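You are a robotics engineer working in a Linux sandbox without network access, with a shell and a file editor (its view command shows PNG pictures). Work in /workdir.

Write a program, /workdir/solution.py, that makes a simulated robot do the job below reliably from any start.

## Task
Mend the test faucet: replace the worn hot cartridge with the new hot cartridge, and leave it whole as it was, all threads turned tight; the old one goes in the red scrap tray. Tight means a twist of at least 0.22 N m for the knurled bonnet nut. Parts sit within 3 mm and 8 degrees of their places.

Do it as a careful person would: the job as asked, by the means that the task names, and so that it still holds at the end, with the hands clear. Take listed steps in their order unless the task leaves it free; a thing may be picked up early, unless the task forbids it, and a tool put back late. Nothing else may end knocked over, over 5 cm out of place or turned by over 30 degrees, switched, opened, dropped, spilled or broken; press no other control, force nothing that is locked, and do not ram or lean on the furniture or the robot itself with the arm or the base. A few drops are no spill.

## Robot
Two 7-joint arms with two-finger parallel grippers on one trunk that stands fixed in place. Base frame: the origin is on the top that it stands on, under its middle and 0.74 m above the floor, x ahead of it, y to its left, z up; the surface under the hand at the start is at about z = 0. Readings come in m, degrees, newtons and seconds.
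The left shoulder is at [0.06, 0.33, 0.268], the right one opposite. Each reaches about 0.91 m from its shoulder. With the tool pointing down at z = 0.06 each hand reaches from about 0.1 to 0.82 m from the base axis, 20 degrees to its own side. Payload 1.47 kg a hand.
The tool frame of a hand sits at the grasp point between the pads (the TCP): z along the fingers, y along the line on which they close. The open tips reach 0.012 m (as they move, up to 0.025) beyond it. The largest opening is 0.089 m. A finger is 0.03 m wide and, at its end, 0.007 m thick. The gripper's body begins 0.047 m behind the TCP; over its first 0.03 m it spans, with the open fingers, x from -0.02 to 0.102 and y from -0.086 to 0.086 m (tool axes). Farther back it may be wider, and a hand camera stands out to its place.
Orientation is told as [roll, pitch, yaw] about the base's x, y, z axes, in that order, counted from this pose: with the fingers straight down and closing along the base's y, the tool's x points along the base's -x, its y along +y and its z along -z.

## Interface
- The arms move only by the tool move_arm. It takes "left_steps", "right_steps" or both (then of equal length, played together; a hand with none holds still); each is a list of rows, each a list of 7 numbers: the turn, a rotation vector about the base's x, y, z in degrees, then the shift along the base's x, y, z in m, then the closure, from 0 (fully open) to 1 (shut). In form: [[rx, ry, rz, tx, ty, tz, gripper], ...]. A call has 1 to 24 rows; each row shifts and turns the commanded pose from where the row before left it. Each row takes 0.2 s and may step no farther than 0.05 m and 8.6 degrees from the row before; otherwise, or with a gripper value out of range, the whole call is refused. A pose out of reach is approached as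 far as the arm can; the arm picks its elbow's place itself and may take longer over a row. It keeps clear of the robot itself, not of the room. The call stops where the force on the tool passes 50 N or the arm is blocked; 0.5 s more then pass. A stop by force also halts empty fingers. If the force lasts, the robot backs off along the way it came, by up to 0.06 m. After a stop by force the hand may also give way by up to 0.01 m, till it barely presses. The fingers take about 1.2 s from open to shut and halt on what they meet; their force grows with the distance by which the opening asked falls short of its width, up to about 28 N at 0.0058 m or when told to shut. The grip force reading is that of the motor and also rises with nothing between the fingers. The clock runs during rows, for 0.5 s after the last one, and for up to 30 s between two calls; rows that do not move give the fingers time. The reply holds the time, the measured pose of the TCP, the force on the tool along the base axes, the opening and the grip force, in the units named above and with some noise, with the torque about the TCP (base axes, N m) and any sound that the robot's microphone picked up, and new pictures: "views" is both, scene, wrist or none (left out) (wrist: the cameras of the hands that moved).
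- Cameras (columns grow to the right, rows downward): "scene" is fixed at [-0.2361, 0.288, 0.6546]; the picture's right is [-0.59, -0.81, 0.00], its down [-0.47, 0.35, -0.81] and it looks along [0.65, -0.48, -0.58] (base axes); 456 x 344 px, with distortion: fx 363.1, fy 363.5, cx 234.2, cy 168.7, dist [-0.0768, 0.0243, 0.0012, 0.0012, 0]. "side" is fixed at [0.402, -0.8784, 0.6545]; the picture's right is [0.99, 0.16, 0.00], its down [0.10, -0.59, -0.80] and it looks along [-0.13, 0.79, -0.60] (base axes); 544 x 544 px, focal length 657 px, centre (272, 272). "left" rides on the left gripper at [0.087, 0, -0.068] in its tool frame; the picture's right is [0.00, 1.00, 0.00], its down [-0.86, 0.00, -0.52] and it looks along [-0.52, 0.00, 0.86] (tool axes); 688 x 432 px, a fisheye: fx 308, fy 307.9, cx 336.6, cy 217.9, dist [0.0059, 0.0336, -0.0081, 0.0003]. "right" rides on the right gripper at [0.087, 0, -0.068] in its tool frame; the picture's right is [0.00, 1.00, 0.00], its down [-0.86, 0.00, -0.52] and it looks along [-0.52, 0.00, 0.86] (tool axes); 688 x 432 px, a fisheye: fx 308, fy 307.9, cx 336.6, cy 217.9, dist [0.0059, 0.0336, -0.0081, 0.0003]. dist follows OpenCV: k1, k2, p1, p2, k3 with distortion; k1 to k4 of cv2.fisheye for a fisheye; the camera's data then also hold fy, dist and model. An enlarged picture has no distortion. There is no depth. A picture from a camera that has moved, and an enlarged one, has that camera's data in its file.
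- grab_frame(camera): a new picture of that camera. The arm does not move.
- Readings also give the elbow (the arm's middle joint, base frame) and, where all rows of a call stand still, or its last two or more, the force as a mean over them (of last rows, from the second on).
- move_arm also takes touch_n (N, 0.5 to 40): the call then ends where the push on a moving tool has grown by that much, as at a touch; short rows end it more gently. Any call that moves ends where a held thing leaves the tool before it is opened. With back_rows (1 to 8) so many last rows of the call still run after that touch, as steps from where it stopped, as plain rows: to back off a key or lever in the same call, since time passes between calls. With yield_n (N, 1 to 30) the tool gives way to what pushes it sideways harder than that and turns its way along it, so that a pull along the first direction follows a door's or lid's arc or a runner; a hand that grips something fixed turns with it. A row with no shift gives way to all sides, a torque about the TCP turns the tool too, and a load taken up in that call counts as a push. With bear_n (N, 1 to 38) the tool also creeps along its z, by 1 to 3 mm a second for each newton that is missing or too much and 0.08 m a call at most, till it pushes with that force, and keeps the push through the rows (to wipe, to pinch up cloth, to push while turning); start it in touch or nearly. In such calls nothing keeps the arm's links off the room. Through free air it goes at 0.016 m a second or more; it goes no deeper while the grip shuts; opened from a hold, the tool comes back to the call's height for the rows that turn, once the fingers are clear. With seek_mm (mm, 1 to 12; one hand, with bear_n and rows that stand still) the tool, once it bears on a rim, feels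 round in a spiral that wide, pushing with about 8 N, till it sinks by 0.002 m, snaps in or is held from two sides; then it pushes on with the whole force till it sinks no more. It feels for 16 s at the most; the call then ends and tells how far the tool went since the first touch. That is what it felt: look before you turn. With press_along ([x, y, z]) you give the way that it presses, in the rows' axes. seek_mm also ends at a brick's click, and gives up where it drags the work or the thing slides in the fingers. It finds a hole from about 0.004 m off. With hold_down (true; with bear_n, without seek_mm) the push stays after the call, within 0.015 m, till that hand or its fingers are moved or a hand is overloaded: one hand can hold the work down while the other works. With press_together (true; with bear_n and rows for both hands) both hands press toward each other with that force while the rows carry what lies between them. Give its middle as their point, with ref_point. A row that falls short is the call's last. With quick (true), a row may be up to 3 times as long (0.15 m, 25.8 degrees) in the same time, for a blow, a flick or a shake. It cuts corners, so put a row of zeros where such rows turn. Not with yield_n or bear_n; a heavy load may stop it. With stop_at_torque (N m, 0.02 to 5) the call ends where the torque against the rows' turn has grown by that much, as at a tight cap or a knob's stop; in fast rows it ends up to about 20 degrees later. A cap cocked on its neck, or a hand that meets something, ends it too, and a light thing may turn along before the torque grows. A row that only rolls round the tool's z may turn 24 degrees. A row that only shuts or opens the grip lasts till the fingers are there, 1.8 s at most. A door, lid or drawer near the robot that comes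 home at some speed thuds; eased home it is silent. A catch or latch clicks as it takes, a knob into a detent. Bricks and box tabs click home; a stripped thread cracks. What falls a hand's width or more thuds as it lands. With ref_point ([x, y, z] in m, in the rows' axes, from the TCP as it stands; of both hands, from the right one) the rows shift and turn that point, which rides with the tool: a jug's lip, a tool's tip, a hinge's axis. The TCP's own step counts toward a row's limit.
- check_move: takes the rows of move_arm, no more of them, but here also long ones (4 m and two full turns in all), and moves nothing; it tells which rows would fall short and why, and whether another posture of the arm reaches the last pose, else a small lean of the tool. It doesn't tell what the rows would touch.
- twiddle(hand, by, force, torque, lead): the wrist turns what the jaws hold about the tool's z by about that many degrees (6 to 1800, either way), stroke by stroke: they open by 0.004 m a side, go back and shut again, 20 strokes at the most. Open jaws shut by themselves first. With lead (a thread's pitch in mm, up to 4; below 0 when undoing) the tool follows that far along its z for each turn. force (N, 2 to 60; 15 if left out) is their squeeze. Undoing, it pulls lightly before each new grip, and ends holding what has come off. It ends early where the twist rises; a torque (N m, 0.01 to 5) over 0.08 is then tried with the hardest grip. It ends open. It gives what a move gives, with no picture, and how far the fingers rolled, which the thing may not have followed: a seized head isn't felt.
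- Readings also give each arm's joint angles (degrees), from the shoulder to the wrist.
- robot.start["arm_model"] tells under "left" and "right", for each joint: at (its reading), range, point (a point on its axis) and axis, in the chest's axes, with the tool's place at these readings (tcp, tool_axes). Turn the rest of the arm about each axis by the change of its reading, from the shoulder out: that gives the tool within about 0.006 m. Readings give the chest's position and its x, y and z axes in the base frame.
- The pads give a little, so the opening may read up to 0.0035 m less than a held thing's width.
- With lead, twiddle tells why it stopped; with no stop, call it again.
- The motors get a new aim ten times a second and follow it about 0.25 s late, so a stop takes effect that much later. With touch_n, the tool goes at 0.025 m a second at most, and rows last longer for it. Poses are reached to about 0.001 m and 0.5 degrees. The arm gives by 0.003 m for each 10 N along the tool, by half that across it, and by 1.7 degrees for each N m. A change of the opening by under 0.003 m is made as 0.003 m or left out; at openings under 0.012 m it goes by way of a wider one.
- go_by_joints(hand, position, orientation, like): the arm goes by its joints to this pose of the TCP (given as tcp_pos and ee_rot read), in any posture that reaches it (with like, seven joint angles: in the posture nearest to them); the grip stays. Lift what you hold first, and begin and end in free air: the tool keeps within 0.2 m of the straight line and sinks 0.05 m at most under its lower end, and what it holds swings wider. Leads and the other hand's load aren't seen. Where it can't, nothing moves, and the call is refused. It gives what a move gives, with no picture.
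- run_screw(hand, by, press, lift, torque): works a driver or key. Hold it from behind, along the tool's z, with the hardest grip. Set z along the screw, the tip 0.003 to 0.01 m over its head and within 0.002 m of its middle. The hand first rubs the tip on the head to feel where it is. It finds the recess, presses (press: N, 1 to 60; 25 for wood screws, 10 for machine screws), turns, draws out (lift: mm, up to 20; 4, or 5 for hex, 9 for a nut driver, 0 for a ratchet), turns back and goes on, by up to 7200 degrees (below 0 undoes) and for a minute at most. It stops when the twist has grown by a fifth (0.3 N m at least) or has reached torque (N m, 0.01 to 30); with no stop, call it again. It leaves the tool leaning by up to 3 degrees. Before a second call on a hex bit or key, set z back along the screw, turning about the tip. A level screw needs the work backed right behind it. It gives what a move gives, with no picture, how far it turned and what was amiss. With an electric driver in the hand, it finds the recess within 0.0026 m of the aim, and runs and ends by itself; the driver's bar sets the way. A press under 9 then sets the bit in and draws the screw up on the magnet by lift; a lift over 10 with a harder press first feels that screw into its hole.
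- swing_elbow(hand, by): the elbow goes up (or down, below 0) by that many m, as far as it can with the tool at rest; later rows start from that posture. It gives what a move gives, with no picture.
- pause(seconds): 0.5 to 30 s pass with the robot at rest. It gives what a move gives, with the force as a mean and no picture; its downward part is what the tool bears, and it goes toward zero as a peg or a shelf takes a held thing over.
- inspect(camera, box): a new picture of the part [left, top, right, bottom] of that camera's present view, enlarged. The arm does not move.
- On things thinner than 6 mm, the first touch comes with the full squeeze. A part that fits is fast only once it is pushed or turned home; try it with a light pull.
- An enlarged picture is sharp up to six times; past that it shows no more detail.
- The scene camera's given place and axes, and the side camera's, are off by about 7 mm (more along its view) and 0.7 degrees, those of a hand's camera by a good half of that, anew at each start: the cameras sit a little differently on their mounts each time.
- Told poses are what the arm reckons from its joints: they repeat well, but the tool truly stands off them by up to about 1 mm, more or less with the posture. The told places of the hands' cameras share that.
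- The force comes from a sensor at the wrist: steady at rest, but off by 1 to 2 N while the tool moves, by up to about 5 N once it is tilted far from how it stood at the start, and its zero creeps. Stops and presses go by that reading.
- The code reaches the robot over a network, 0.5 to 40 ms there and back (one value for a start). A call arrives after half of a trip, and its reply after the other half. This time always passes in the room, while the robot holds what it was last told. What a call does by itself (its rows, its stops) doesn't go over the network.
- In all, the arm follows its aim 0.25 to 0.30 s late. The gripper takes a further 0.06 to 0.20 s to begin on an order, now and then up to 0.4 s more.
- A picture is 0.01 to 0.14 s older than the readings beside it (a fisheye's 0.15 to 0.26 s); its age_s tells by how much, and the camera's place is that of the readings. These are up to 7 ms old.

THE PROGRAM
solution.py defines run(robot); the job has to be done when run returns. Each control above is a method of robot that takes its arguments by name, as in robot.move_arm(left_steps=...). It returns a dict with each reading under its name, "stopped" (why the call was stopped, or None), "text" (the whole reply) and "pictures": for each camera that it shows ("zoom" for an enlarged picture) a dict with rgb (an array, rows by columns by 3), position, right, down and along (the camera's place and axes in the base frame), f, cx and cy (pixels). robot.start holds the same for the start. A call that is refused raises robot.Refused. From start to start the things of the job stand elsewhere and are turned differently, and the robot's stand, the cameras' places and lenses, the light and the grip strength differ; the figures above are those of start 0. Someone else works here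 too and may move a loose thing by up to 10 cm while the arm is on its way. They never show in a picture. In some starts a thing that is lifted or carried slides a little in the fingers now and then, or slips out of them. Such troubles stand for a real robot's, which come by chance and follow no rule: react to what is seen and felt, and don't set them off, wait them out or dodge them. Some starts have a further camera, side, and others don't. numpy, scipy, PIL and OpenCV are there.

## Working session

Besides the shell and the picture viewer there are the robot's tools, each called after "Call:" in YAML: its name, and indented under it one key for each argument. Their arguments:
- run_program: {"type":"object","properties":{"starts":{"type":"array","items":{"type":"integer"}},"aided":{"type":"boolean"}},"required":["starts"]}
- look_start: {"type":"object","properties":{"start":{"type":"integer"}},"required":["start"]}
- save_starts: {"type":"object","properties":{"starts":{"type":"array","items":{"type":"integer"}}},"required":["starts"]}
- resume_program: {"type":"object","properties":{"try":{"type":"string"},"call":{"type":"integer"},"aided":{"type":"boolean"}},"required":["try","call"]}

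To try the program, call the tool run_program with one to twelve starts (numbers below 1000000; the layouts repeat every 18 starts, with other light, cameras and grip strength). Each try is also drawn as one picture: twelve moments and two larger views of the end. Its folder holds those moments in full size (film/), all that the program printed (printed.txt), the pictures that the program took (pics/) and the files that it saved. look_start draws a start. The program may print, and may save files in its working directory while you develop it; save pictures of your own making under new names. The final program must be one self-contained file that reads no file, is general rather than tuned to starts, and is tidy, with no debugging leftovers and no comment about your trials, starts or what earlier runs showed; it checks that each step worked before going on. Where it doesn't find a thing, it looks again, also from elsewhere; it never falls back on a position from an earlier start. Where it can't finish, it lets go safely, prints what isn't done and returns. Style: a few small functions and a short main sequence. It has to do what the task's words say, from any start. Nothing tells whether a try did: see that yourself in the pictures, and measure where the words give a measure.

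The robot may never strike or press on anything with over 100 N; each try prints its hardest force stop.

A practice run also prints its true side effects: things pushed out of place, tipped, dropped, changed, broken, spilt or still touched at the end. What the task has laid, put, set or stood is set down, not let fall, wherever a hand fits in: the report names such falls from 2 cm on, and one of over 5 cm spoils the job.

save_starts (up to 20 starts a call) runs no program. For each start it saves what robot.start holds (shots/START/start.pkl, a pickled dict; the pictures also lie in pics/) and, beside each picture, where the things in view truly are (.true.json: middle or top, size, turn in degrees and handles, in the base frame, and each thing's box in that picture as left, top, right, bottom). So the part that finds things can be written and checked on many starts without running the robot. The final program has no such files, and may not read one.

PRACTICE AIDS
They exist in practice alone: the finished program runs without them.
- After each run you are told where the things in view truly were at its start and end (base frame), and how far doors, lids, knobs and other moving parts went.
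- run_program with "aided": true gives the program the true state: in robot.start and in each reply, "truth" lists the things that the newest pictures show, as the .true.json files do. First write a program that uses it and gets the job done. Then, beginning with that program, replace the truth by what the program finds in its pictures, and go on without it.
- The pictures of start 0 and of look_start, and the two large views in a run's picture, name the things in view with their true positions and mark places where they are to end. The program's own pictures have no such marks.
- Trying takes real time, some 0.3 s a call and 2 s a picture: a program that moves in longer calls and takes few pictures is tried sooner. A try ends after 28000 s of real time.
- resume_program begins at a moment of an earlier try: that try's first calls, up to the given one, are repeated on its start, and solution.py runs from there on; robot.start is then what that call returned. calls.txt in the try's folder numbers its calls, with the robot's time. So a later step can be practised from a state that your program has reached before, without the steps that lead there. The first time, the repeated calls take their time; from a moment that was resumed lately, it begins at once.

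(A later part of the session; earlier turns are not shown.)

```bash
cd /workdir && ls && ls dev runs && wc -l dev/*.py && cat dev/m1.py
```

```text
dev
mont.py
pics
runs
shots
solution.py
start0
summ.py
view
dev:
cam.py
e1.py
e2.py
e3.py
e4.py
e5.py
e6.py
e7.py
e8.py
lib0.py
m1.py
p1.py

runs:
002_start0
003_start0
004_start0
005_start0
006_start0
007_start0
008_start0
009_start7
010_start0
011_start0
012_start0
012_start2
012_start7
012_start8
   50 dev/cam.py
   20 dev/e1.py
   20 dev/e2.py
   24 dev/e3.py
   16 dev/e4.py
   35 dev/e5.py
   37 dev/e6.py
   18 dev/e7.py
   19 dev/e8.py
   61 dev/lib0.py
  263 dev/m1.py
  161 dev/p1.py
  724 total
import itertools, pickle
import cv2
import numpy as np
from scipy.spatial.transform import Rotation
np.set_printoptions(precision=4,suppress=True,linewidth=160)
UP = np.array([0.0, 0.0, 1.0])
OPEN = 0.089


class Trouble(Exception):
    """A step did not work."""


def wrap(angle, period=360.0):
    return (angle + period / 2) % period - period / 2


def heading(angle):
    return np.array([np.cos(np.radians(angle)), np.sin(np.radians(angle)), 0.0])


def bearing(vector):
    return np.degrees(np.arctan2(vector[1], vector[0]))


def pose(point, yaw, tilt=0.0):
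    """A hand pose: TCP, yaw, and tilt about the level line on which the jaws close."""
    return np.array([*point, yaw, tilt], float)


def raised(p, height):
    return p + np.array([0, 0, height, 0, 0])


def axes(p):
    return Rotation.from_euler("yz", np.asarray(p)[..., [4, 3]], degrees=True).as_matrix() * [-1, 1, -1]


def line(a, b, step=0.025, turn=8.0):
    """Poses from a (left out) to b."""
    d = b - a
    n = int(np.ceil(max(np.linalg.norm(d[:3]) / step, np.hypot(d[3], d[4]) / turn, 1e-6)))
    return a + d * np.linspace(1 / n, 1, n)[:, None]


def tip_reach(width):
    return np.interp(width, [0, 0.02, 0.043, 0.055, 0.07, OPEN], [0.0247, 0.0253, 0.024, 0.0222, 0.0189, 0.0126])


def hand_balls(width):
    """The hand as balls (x, y, z, radius) in the tool frame."""
    y, z = width / 2, tip_reach(width)
    half = [(x, y + 0.004, z - 0.005, 0.005) for x in (-0.01, 0, 0.01)]
    half += [(x, y + 0.007, z - depth, 0.009) for x in (-0.007, 0.007) for depth in (0.018, 0.033)]
    half += [(0, y + 0.016, z - 0.05, 0.014), (0, y + 0.03, z - 0.072, 0.014),
             (0, 0.028, -0.073, 0.027), (0, 0.015, -0.115, 0.042)]
    rest = [(0, 0, -0.073, 0.027), (0, 0, -0.165, 0.045), (0, 0, -0.22, 0.055), (0.092, 0, -0.078, 0.026),
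            (0.06, 0, -0.105, 0.016), (-0.044, 0, -0.095, 0.024), (-0.044, 0, -0.12, 0.024)]
    return np.array(half + [(a, -b, c, r) for a, b, c, r in half] + rest)


def rod_distance(points, a, b, radius):
    a, b = np.asarray(a, float), np.asarray(b, float)
    t = np.clip((points - a) @ (b - a) / ((b - a) @ (b - a) + 1e-12), 0, 1)
    return np.linalg.norm(points - a - t[..., None] * (b - a), axis=-1) - radius


def box_distance(points, middle, half):
    d = np.abs(points - middle) - half
    return np.linalg.norm(np.maximum(d, 0), axis=-1) + np.minimum(d.max(-1), 0)


class Frame:
    """An upright frame on the table."""
    def __init__(self, origin, yaw):
        self.origin, self.yaw = np.array([origin[0], origin[1], 0.0]), yaw
        self.axes = np.array([heading(yaw), heading(yaw + 90), UP])

    def world(self, points):
        return self.origin + np.asarray(points) @ self.axes

    def local(self, points):
        return (np.asarray(points) - self.origin) @ self.axes.T


SPOUT = [(0.1, 0.012, 0.03), (0.1, 0.012, 0.11), (0.1, -0.005, 0.136), (0.1, -0.07, 0.149), (0.1, -0.096, 0.115)]
ROBOT_RODS = [((0, 0, 0), (0, 0, 0.06), 0.055), ((0.045, 0, 0.1), (-0.07, 0, 0.1), 0.035), ((-0.01, 0, 0.1), (-0.2, 0, 0.9), 0.03),
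              ((0.06, 0.33, 0), (0.06, 0.33, 0.3), 0.055), ((0.06, -0.33, 0), (0.06, -0.33, 0.3), 0.055)]


class Room:
    def __init__(self):
        self.faucet = self.leaflet = None
        self.things = {}      # name -> rod (a, b, radius)

    def distance(self, points, skip=()):
        """Distance from points to the nearest thing but the table."""
        found = [rod_distance(points, *rod) for rod in ROBOT_RODS]
        found += [rod_distance(points, *rod) for name, rod in self.things.items() if name not in skip]
        if self.faucet is not None:
            p = self.faucet.local(points)
            found += [0.42 - p[..., 1], box_distance(p, (0.1, 0.003, 0), (0.163, 0.053, 0.03)),
                      rod_distance(p, (0.2, 0, 0), (0.2, 0, 0.095), 0.027), rod_distance(p, (0.1, 0.012, 0), (0.1, 0.012, 0.035), 0.023)]
            found += [rod_distance(p, a, b, 0.013) for a, b in zip(SPOUT, SPOUT[1:])]
            if "valve" not in skip:
                found.append(rod_distance(p, (0, 0, 0), (0, 0, 0.09), 0.026))
        if self.leaflet is not None:
            u, v, z = np.moveaxis(self.leaflet.local(points), -1, 0)
            found.append(np.max([np.abs(u) - 0.21, z - 0.265, 0.5 * z - 0.866 * v, v - 0.195], 0))
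        return np.min(found, 0)


class Arm:
    def __init__(self, robot, side, room):
        self.robot, self.side, self.room = robot, side, room
        model = robot.start["arm_model"][side]
        self.model = {k: np.array(v, float) for k, v in model.items()}
        self.chest = np.array(robot.start["chest position"])
        self.base = (self.chest + self.model["point"][0]) * [1, 1, 0]
        self.closure, self.load = 0.0, np.zeros((0, 4))
        self.read(robot.start)
        self.aim = self.pose

    def read(self, reply):
        self.reply = reply
        get = lambda name: np.array(reply[f"{self.side}_{name}"])
        self.joints, self.width = get("joint angles"), float(get("width"))
        self.force, self.torque = get("wrist_force"), get("ft_torque")
        self.axes = Rotation.from_euler("xyz", get("ee_rot"), degrees=True).as_matrix() * [-1, 1, -1]
        yaw = bearing(self.axes[:, 1]) - 90
        self.pose = pose(get("tcp_pos"), yaw, np.degrees(np.arctan2(-self.axes[:, 2] @ heading(yaw), -self.axes[2, 2])))
        return reply

    def chain(self, joints):
        """Tool place and axes, and each joint's point and axis, at these joint angles."""
        m = self.model
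        turns = Rotation.from_rotvec(m["axis"] * (joints - m["at"])[:, None], degrees=True).as_matrix()
        R, t, points, lines = np.eye(3), self.chest, [], []
        for point, axis, turn in zip(m["point"], m["axis"], turns):
            points.append(R @ point + t)
            lines.append(R @ axis)
            R = R @ turn
            t = points[-1] - R @ point
        return R @ m["tcp"] + t, R @ m["tool_axes"].T, np.array(points), np.array(lines)

    def follow(self, path, joints):
        """The joint angles at the end of a path, or None if the arm would near a limit or the room."""
        low, high = (self.model["range"] + np.outer([8, 8, 8, 2, 8, 8, 8], [1, -1])).T
        low, high = np.minimum(low, joints - 0.5), np.maximum(high, joints + 0.5)
        links = []
        for p, want in zip(path, axes(path)):
            for _ in range(6):
                tcp, R, points, lines = self.chain(joints)
                miss = np.r_[p[:3] - tcp, 0.3 * Rotation.from_matrix(want @ R.T).as_rotvec()]
                if np.linalg.norm(miss) < 0.002:
                    break
                J = np.c_[np.cross(lines, tcp - points), 0.3 * lines].T
                joints = joints + np.degrees(J.T @ np.linalg.solve(J @ J.T + 1e-4 * np.eye(6), miss))
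            else:
                return None
            if (joints < low).any() or (joints > high).any() or points[3, 2] < 0.33:
                return None
            links.append([points[5], 0.6 * points[5] + 0.4 * points[3]])
        links = np.array(links)
        return joints if min(self.room.distance(links).min(), links[..., 2].min()) > 0.065 else None

    def clearance(self, path, width, load=None, skip=()):
        """For each pose, the gap between the hand with its load and the things in the room."""
        balls = hand_balls(width) if load is None else np.r_[hand_balls(width), load]
        points = path[:, None, :3] + balls[:, :3] @ axes(path).transpose(0, 2, 1)
        return (np.minimum(self.room.distance(points, skip), points[..., 2] + 0.01) - balls[:, 3]).min(1)

    def crossings(self, a, b):
        """Ways from pose a to pose b: up, across (straight or round the arm's base) and down."""
        turn = wrap(b[3] - a[3])
        ra, rb = a[:3] - self.base, b[:3] - self.base
        middle = self.base + heading(bearing(ra) + wrap(bearing(rb) - bearing(ra)) / 2) * max(np.hypot(*ra[:2]), np.hypot(*rb[:2]), 0.3)
        top = max(a[2], b[2])
        for height in [top] + [h for h in (0.12, 0.16, 0.2, 0.24, 0.3, 0.36) if h > top + 0.01]:
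            for spin, round_base in itertools.product((turn, turn - np.copysign(360, turn)), (False, True)):
                first, last = pose([*a[:2], height], *a[3:]), pose([*b[:2], height], a[3] + spin, b[4])
                via = [pose([*middle[:2], height], *(first + last)[3:] / 2)] if round_base else []
                stops = [a, first, *via, last, pose(b[:3], *last[3:])]
                yield np.concatenate([line(p, q) for p, q in zip(stops, stops[1:]) if np.abs(p - q).max() > 1e-5] + [np.zeros((0, 5))]) if np.abs(a - stops[-1]).max() > 1e-5 else a[None]

    def routes(self, a, b, joints, width, load=None):
        """Clear paths from a to b, each with the joint angles at its end."""
        ends = self.clearance(np.array([a, b]), width, load)
        tries = 0
        for path in self.crossings(a, b):
            away = np.minimum(np.linalg.norm(path[:, :3] - a[:3], axis=1), np.linalg.norm(path[:, :3] - b[:3], axis=1))
            if (self.clearance(path, width, load) >= np.minimum(0.02, ends.min() - 0.002 + 0.15 * away)).all():
                end = self.follow(path, joints)
                if end is not None:
                    yield path, end
                tries += 1
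                if tries >= 12:
                    return

    def rows(self, path):
        poses = np.r_[[self.aim], path]
        R = axes(poses)
        turns = Rotation.from_matrix(R[1:] @ R[:-1].transpose(0, 2, 1)).as_rotvec(degrees=True)
        return np.c_[turns, np.diff(poses[:, :3], axis=0), np.full(len(path), self.closure)].tolist()

    def allowed(self, path):
        """Whether the robot itself finds the path within reach and clear of its own body."""
        keep = np.unique(np.linspace(0, len(path) - 1, 24).round().astype(int))
        reply = self.robot.check_move(**{self.side + "_steps": self.rows(path[keep])})
        if "short" in reply["text"]: print('   check:', reply['text'][:200])
        return "short" not in reply["text"]

    def play(self, path, **options):
        """Runs along the poses; tells why it stopped early, if it did."""
        for start in range(0, len(path), 24):
            part = path[start:start + 24]
            reply = self.read(self.robot.move_arm(**{self.side + "_steps": self.rows(part)}, **options))
            log(self)
            if reply["stopped"] or "out of reach" in reply["text"]:
                self.aim = self.pose
                return reply["stopped"] or "out of reach"
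            self.aim = part[-1]
        return None

    def move(self, goal, step=0.02, turn=8.0, **options):
        goal = pose(goal[:3], self.aim[3] + wrap(goal[3] - self.aim[3]), goal[4])
        return self.play(line(self.aim, goal, step, turn), **options)

    def settle(self):
        """Takes out what the joints' friction leaves between the pose and its aim."""
        goal = self.aim
        for _ in range(3):
            miss = Rotation.from_matrix(axes(goal) @ self.axes.T).as_rotvec(degrees=True)
            shift = goal[:3] - self.pose[:3]
            miss = miss * (np.linalg.norm(miss) > 0.6)
            if np.linalg.norm(shift) < 0.00035 and not miss.any():
                break
            self.read(self.robot.move_arm(**{self.side + "_steps": [[*miss, *shift, self.closure]]}))
            log(self, 'settle')

    def jaws(self, width):
        self.closure = 1 - width / OPEN
        self.read(self.robot.move_arm(**{self.side + "_steps": [[0] * 6 + [self.closure]] * 2}))
        log(self, 'jaws')

    def plan(self, goals, width, load=None, skip=()):
        """The first of the goals (each a list of poses: go to the first, then straight on) that the arm can run."""
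        for goal in goals:
            tail = np.concatenate([goal[:1]] + [line(p, q) for p, q in zip(goal, goal[1:])])
            if self.clearance(tail, width, load, skip).min() < 0.004:
                continue
            for path, joints in itertools.islice(self.routes(self.aim, goal[0], self.joints, width, load), 4):
                tail[:, 3] += path[-1, 3] - tail[0, 3]
                if self.follow(tail, joints) is not None and self.allowed(np.r_[path, tail]):
                    return path, goal
        return None, None

    def stand(self):
        """Enters the resting arm in the room, for the other one to keep clear of."""
        tcp, R, points, _ = self.chain(self.joints)
        bones = [points[1], points[3], points[5], points[6], tcp - 0.03 * R[:, 2]]
        for i, ends in enumerate(zip(bones, bones[1:])):
            self.room.things[f"arm {i}"] = (*ends, 0.06)
```

```bash
cd /workdir && cat dev/p1.py && cat dev/cam.py && cat summ.py && cat mont.py && nproc && free -g && python3 -c "import cv2,scipy,numpy;print(cv2.__version__,scipy.__version__,numpy.__version__)"
```

```text
def log(arm, tag=''):
    r=arm.reply
    extra=[l[:120] for l in r['text'].split('\n') if not l.startswith(('left_','right_','chest','clock','truth','left joints','right joints'))]
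    print(f"  {arm.side[0]} {tag} t={r['clock']:.1f}",arm.pose.round(4).tolist(),'F',arm.force.tolist(),'T',arm.torque.tolist(),'w',arm.width,'j',arm.joints.round().astype(int).tolist(),'e%.2f'%r[arm.side+'_elbow'][2],extra)

PARTS={'knob':dict(t='hot knob',grip=0.026,w=0.0455,seat=0.077,h=0.031,r=0.023),
 'sleeve':dict(t='trim sleeve',grip=0.033,w=0.043,seat=0.030,h=0.035,r=0.023),
 'nut':dict(t='knurled bonnet nut',grip=0.027,w=0.0375,seat=0.042,h=0.017,r=0.019),
 'old':dict(t='worn hot cartridge',grip=0.05,w=0.012,seat=0.034,h=0.056,r=0.012),
 'new':dict(t='hot cartridge',grip=0.05,w=0.012,seat=0.034,h=0.056,r=0.012)}
KNOWN={}
def truth(arm,name,room,tag=''):
    r=arm.robot.grab_frame(camera=arm.side)
    ts=[t for t in r['truth'] if t['name']==PARTS[name]['t'] and np.linalg.norm(np.array(t['centre'][:2])-room.faucet.world([0.2,0,0])[:2])>0.005]
    for t in ts:
        c=np.array(t['centre'])
        print('TRUTH',tag,name,t['centre'],t['yaw'],t['tilt'],'in hand',(arm.axes.T@(c-arm.pose[:3])*1000).round(1),'dyaw',round(wrap(t['yaw']-arm.pose[3]),1))
        KNOWN[name]=t
    if not ts: print('TRUTH',tag,name,'unseen')
    return KNOWN.get(name)
def load_of(name):
    p=PARTS[name]
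    return np.array([[0,0,p['grip']-p['r']*0.8,p['r']]])
def travel(arm,goals,width,load=None,skip=()):
    path,goal=arm.plan(goals,width,load,skip)
    if path is None: raise Trouble('no route')
    why=arm.play(path)
    if why: raise Trouble(why)
    return goal
def yaws(best,step=15): return [best+d for d in sorted(range(-180,180,step),key=abs)]
def grip(arm,name):
    arm.jaws(0)
    if abs(arm.width-PARTS[name]['w'])>0.004: raise Trouble('bad grip')
def chk(why):
    if why: raise Trouble(why)
def spots(arm,room):
    out=[]
    for u in np.arange(-0.3,0.4,0.02):
        for v in np.arange(-0.3,0.05,0.02):
            p=room.faucet.world([u,v,0.03])
            if room.distance(p[None])[0]>0.06 and 0.26<np.linalg.norm(p-arm.base)<0.65: out.append(p*[1,1,0])
    return sorted(out,key=lambda p:np.linalg.norm(p-room.faucet.origin))
def park(arm,name,room,places=None,z=0):
    p=PARTS[name]
    gs=([pose(s+UP*(z+p['grip']+0.04),y),pose(s+UP*(z+p['grip']+0.005),y)] for s in (places or spots(arm,room)[:30]) for y in yaws(arm.aim[3],30))
    g=travel(arm,gs,p['w']+0.02,load_of(name),('tray',))
    truth(arm,name,room,'carried')
    chk(arm.move(g[1]))
    why=arm.move(raised(g[1],-0.012),0.002,touch_n=3)
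    arm.jaws(p['w']+0.02); arm.move(raised(arm.aim,0.06))
    KNOWN[name]=dict(centre=arm.pose[:3].tolist(),yaw=arm.pose[3],tilt=0)
    room.things[name]=(g[1][:3]*[1,1,0],g[1][:3]*[1,1,0]+UP*(p['h']-0.015),p['r']+0.002)
def take_off(arm,name,room,ys):
    p=PARTS[name]; H=room.faucet.origin
    arm.jaws(p['w']+0.016)
    g=travel(arm,([pose(H+UP*0.155,y),pose(H+UP*(p['seat']+p['grip']),y)] for y in ys),p['w']+0.016,skip=('valve',))
    arm.move(raised(g[1],0.01)); arm.settle(); chk(arm.move(g[1],touch_n=5))
    grip(arm,name)
    if name=='nut':
        for k in range(14):
            chk(arm.move(arm.aim+[0,0,0.0005,120,0],turn=12))
            if k>=7:
                chk(arm.move(raised(arm.aim,0.003),0.0015))
                if arm.force[2]>-2.5: break
                arm.move(raised(arm.aim,-0.003))
            arm.jaws(0.048); chk(arm.move(raised(g[1],0.0005*(k+1)),turn=20)); arm.settle(); grip(arm,name)
    chk(arm.move(raised(arm.aim,0.008),0.002))
    chk(arm.move(pose(H+UP*(0.125+p['grip']),*arm.aim[3:]),0.01))
    truth(arm,name,room,'lifted')
def pick(arm,name,room,ys=None,tilts=(0,)):
    p=PARTS[name]
    arm.jaws(p['w']+0.02)
    for k in range(4):
        t=KNOWN[name]; c=np.array([*t['centre'][:2],0])
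        if t['tilt']>10: raise Trouble('tumbled')
        room.things.pop(name,None)
        yy=ys(t) if ys else yaws(arm.aim[3],30)
        g=travel(arm,([pose(c+UP*(p['grip']+0.07),y,tl),pose(c+UP*p['grip'],y,tl)] for tl in tilts for y in yy),p['w']+0.02)
        t=truth(arm,name,room,'above')
        if np.linalg.norm(t['centre'][:2]-c[:2])>0.002: continue
        arm.move(raised(g[1],0.02)); arm.settle(); chk(arm.move(g[1],touch_n=5))
        t=truth(arm,name,room,'down')
        if np.linalg.norm(t['centre'][:2]-c[:2])>0.003: arm.move(g[0]); continue
        grip(arm,name); chk(arm.move(raised(g[1],0.04),0.01)); return truth(arm,name,room,'picked')
    raise Trouble('pick')
def put_on(arm,name,room,ys):
    p=PARTS[name]; H=room.faucet.origin
    g=travel(arm,([pose(H+UP*(0.125+p['grip']),y),pose(H+UP*(p['seat']+p['grip']+0.005),y)] for y in ys),p['w']+0.016,None,skip=('valve',)) if 0 else None
    g=travel(arm,([pose(H+UP*(0.125+p['grip']),y)] for y in ys),p['w'],load_of(name))
    truth(arm,name,room,'carried')
    arm.move(pose(H+UP*((0.056 if name=='new' else 0.094)+p['grip']),*arm.aim[3:])); arm.settle()
    seat=pose(H+UP*(p['seat']+p['grip']),*arm.aim[3:])
    arm.move(raised(seat,-0.003),0.003,touch_n=4)
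    print('GAP',name,arm.pose[2]-seat[2]); truth(arm,name,room,'touched')
    if name=='knob':
        for i in range(12):
            arm.move(raised(arm.aim,-0.001))
            if arm.force[2]>25: break
        truth(arm,name,room,'pushed')
        arm.move(pose([*arm.aim[:2],arm.pose[2]],*arm.aim[3:]))
    if name=='nut':
        y0=arm.aim[3]
        for k in range(14):
            why=arm.move(arm.aim+[0,0,-0.0005,-120,0],turn=8,stop_at_torque=0.12)
            if why: break
            arm.jaws(0.048); chk(arm.move(pose(seat[:3]+UP*max(0,0.004-0.0005*k),y0),turn=20)); arm.settle(); grip(arm,name)
        for i in range(12):
            if abs(arm.torque[2])>0.36: break
            arm.move(arm.aim+[0,0,0,-2,0])
        truth(arm,name,room,'tight')
    arm.jaws(p['w']+0.016); arm.move(pose(H+UP*0.16,*arm.aim[3:])); truth(arm,name,room,'fitted')
def rest(arm,room):
    s=1 if arm.side=='left' else -1
    gs=[[pose(arm.base+heading(s*b)*r+UP*0.38,s*b+y)] for b,r in ((80,0.45),(0,0.26)) for y in (180,90,-90)]
    gs=[g for g in gs if room.faucet.local(g[0][:3])[1]<0.33]
    for k in range(4): room.things.pop(f'arm {k}',None)
    travel(arm,gs,arm.width); arm.stand()
def run(robot):
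    room=Room(); arms=[Arm(robot,s,room) for s in ('left','right')]
    T={t['name']:t for t in robot.start['truth'] if 'centre' in t}
    room.faucet=Frame(T['hot knob']['centre'],T['hot knob']['yaw']); fy=room.faucet.yaw
    lf=T['leaflet']; room.leaflet=Frame(np.array(lf['centre'])-0.0965*heading(lf['yaw']+90),lf['yaw'])
    KNOWN['new']=T['hot cartridge']; c=np.array(T['hot cartridge']['centre'])*[1,1,0]
    room.things['new']=(c,c+UP*0.045,0.014)
    tray=room.faucet.world([0.38,-0.06,0]); room.things['tray']=(tray-0.02*heading(fy),tray+0.02*heading(fy),0.04)
    h=room.faucet.world([-0.17,-0.08,-0.02]); room.things['holder']=(h,h,0.04)
    main,other=sorted(arms,key=lambda a:np.linalg.norm(a.base-room.faucet.world([0.1,0,0])))
    try:
        rest(other,room)
        lo=[fy-45,fy-30,fy-60,fy-75]
        take_off(main,'knob',room,[fy]); park(main,'knob',room)
        take_off(main,'sleeve',room,[fy]); park(main,'sleeve',room)
        lo=[y for y in lo if abs(wrap(y+60-bearing(room.faucet.origin-main.base)))>75][0]
        take_off(main,'nut',room,[lo]); park(main,'nut',room)
        take_off(main,'old',room,[fy])
        for t in robot.grab_frame(camera=main.side)['truth']:
            if t['name']=='red scrap tray' and 'top' in t: tray=np.array(t['top'])*[1,1,0]; print('TRAY',tray)
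        park(main,'old',room,[tray],0.004)
        lug=lambda t:[t['yaw'],t['yaw']+180]
        try: pick(main,'new',room,lug)
        except Trouble as e:
            if 'route' not in str(e): raise
            print('RELAY')
            try: pick(main,'new',room); park(main,'new',room)
            except Trouble as e:
                if 'route' not in str(e): raise
                print('RELAY other')
                rest(main,room); pick(other,'new',room,None,(0,20,-20,35,-35))
                tl=other.aim[4]; p=PARTS['new']
                g=travel(other,([pose(s+UP*0.09,y,tl),pose(s+UP*0.055,y,tl)] for s in spots(main,room)[:20] for y in yaws(other.aim[3],30)),0.03)
                other.move(g[1]); other.move(raised(g[1],-0.012),0.002,touch_n=3); other.jaws(0.04); other.move(raised(other.aim,0.06)); truth(other,'new',room,'relayed'); rest(other,room)
            pick(main,'new',room,lug)
        put_on(main,'new',room,[fy])
        pick(main,'nut',room); put_on(main,'nut',room,[lo+120])
        pick(main,'sleeve',room); put_on(main,'sleeve',room,[fy])
        pick(main,'knob',room,lambda t:[t['yaw']+d for d in (0,45,-45,90,-90,180)]); put_on(main,'knob',room,[fy])
        print('DONE')
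    except Trouble as e:
        import traceback; print('FAILED',e,traceback.format_exc()[-700:])
        for a in arms: robot.grab_frame(camera=a.side)
        robot.pause(seconds=2); robot.grab_frame(camera='scene')
import numpy as np, cv2, json, pickle
def load(path):
    c=json.load(open(path[:-4]+'.json')); c={k:(np.array(v) if isinstance(v,list) else v) for k,v in c.items()}
    c['rgb']=cv2.imread(path)[:,:,::-1].copy(); return c
def project(c,P):
    q=(np.asarray(P,float)-c['position'])@np.array([c['right'],c['down'],c['along']]).T
    r=np.hypot(q[...,0],q[...,1])+1e-12; k=c.get('dist')
    if c.get('model')=='fisheye':
        t=np.arctan2(r,q[...,2]); s=t*(1+k[0]*t**2+k[1]*t**4+k[2]*t**6+k[3]*t**8)/r
    else:
        z=np.maximum(q[...,2],1e-6); s=1/z
        if k is not None:
            t=np.minimum((r/z)**2,1); s=s*(1+k[0]*t+k[1]*t*t)
    return np.stack([c['cx']+c['f']*s*q[...,0],c['cy']+c.get('fy',c['f'])*s*q[...,1]],-1)
def ray(c,uv):
    x=(uv[0]-c['cx'])/c['f']; y=(uv[1]-c['cy'])/c.get('fy',c['f']); k=c.get('dist'); rd=np.hypot(x,y)+1e-12
    if c.get('model')=='fisheye':
        t=rd
        for _ in range(20): t=rd/(1+k[0]*t**2+k[1]*t**4+k[2]*t**6+k[3]*t**8)
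        d=np.array([np.sin(t)*x/rd,np.sin(t)*y/rd,np.cos(t)])
    else:
        r=rd
        if k is not None:
            for _ in range(20): r=rd/(1+k[0]*r*r+k[1]*r**4)
        d=np.array([x*r/rd,y*r/rd,1])
    d=d@np.array([c['right'],c['down'],c['along']]); return d/np.linalg.norm(d)
def onz(c,uv,z):
    d=ray(c,uv); return c['position']+d*(z-c['position'][2])/d[2]
def plan(c,z,x0,x1,y0,y1,res):
    X,Y=np.meshgrid(np.arange(x1,x0,-res),np.arange(y1,y0,-res),indexing='ij')
    uv=project(c,np.stack([X,Y,np.full_like(X,z)],-1)).astype(np.float32)
    return cv2.remap(c['rgb'],uv[...,0],uv[...,1],cv2.INTER_LINEAR)
def grid(im,x0,x1,y0,y1,res,step=0.1):
    im=im.copy()
    for x in np.arange(np.ceil(x0/step)*step,x1,step):
        r=int((x1-x)/res); im[max(r,0)%im.shape[0],::3]=(0,255,255); cv2.putText(im,'%.2g'%round(x,3),(2,r),0,0.35,(255,255,0))
    for y in np.arange(np.ceil(y0/step)*step,y1,step):
        k=int((y1-y)/res); im[::3,max(k,0)%im.shape[1]]=(0,255,255); cv2.putText(im,'%.2g'%round(y,3),(k,10),0,0.35,(255,255,0))
    return im
def slab(c,o,a,b,a0,a1,b0,b1,res,step):
    "picture on the plane o + s*a + t*b ; s to the right, t up"
    S,T=np.meshgrid(np.arange(a0,a1,res),np.arange(b1,b0,-res))
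    uv=project(c,np.array(o)+S[...,None]*np.array(a)+T[...,None]*np.array(b)).astype(np.float32)
    im=cv2.remap(c['rgb'],uv[...,0],uv[...,1],cv2.INTER_LINEAR)
    im=(255*(im/255.)**0.7).astype(np.uint8)
    for s in np.arange(np.ceil(a0/step)*step,a1,step):
        k=int(round((s-a0)/res)); im[::4,min(k,im.shape[1]-1)]=(0,255,255); cv2.putText(im,'%d'%round(s*1000),(k,im.shape[0]-3),0,0.35,(255,255,0))
    for t in np.arange(np.ceil(b0/step)*step,b1,step):
        k=int(round((b1-t)/res)); im[min(k,im.shape[0]-1),::4]=(0,255,255); cv2.putText(im,'%d'%round(t*1000),(1,k),0,0.35,(255,255,0))
    return im[:,:,::-1].copy()
import pickle,json,glob,sys,os
for s in sorted(int(x) for x in os.listdir('shots')):
    if not os.path.exists(f'shots/{s}/start.pkl'): continue
    d=pickle.load(open(f'shots/{s}/start.pkl','rb'))
    print('==',s,list(d['pictures']),'L',d['left_tcp_pos'],d['left_ee_rot'],'R',d['right_tcp_pos'],d['right_ee_rot'],'chest',d['chest position'], d['pictures']['scene']['position'])
    seen={}
    for f in glob.glob(f'shots/{s}/pics/*.true.json'):
        for t in json.load(open(f))['things']:
            if 'centre' in t: seen[(t['name'],tuple(t['centre']))]=t
    for k,t in sorted(seen.items()):
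        print('   ',t['name'],t['centre'],t['size'],t['yaw'],t['tilt'],t['foot_top_z'])
import sys,cv2,numpy as np
def mont(files,cols,out,scale=1.0,labels=None):
    ims=[cv2.imread(f) if isinstance(f,str) else f for f in files]
    ims=[cv2.resize(i,None,fx=scale,fy=scale,interpolation=cv2.INTER_AREA if scale<1 else cv2.INTER_CUBIC) for i in ims]
    h=max(i.shape[0] for i in ims);w=max(i.shape[1] for i in ims)
    rows=(len(ims)+cols-1)//cols
    M=np.zeros((rows*h,cols*w,3),np.uint8)
    for k,i in enumerate(ims):
        r,c=divmod(k,cols);M[r*h:r*h+i.shape[0],c*w:c*w+i.shape[1]]=i
        l=labels[k] if labels else (files[k][-28:] if isinstance(files[k],str) else str(k))
        cv2.putText(M,l,(c*w+3,r*h+14),cv2.FONT_HERSHEY_SIMPLEX,0.45,(0,255,0),1)
    cv2.imwrite(out,M)
if __name__=='__main__':
    mont(sys.argv[4:],int(sys.argv[2]),sys.argv[1],float(sys.argv[3]))
2
               total        used        free      shared  buff/cache   available
Mem:               3           0           3           0           0           3
Swap:              0           0           0
4.12.0 1.16.1 2.3.5
```

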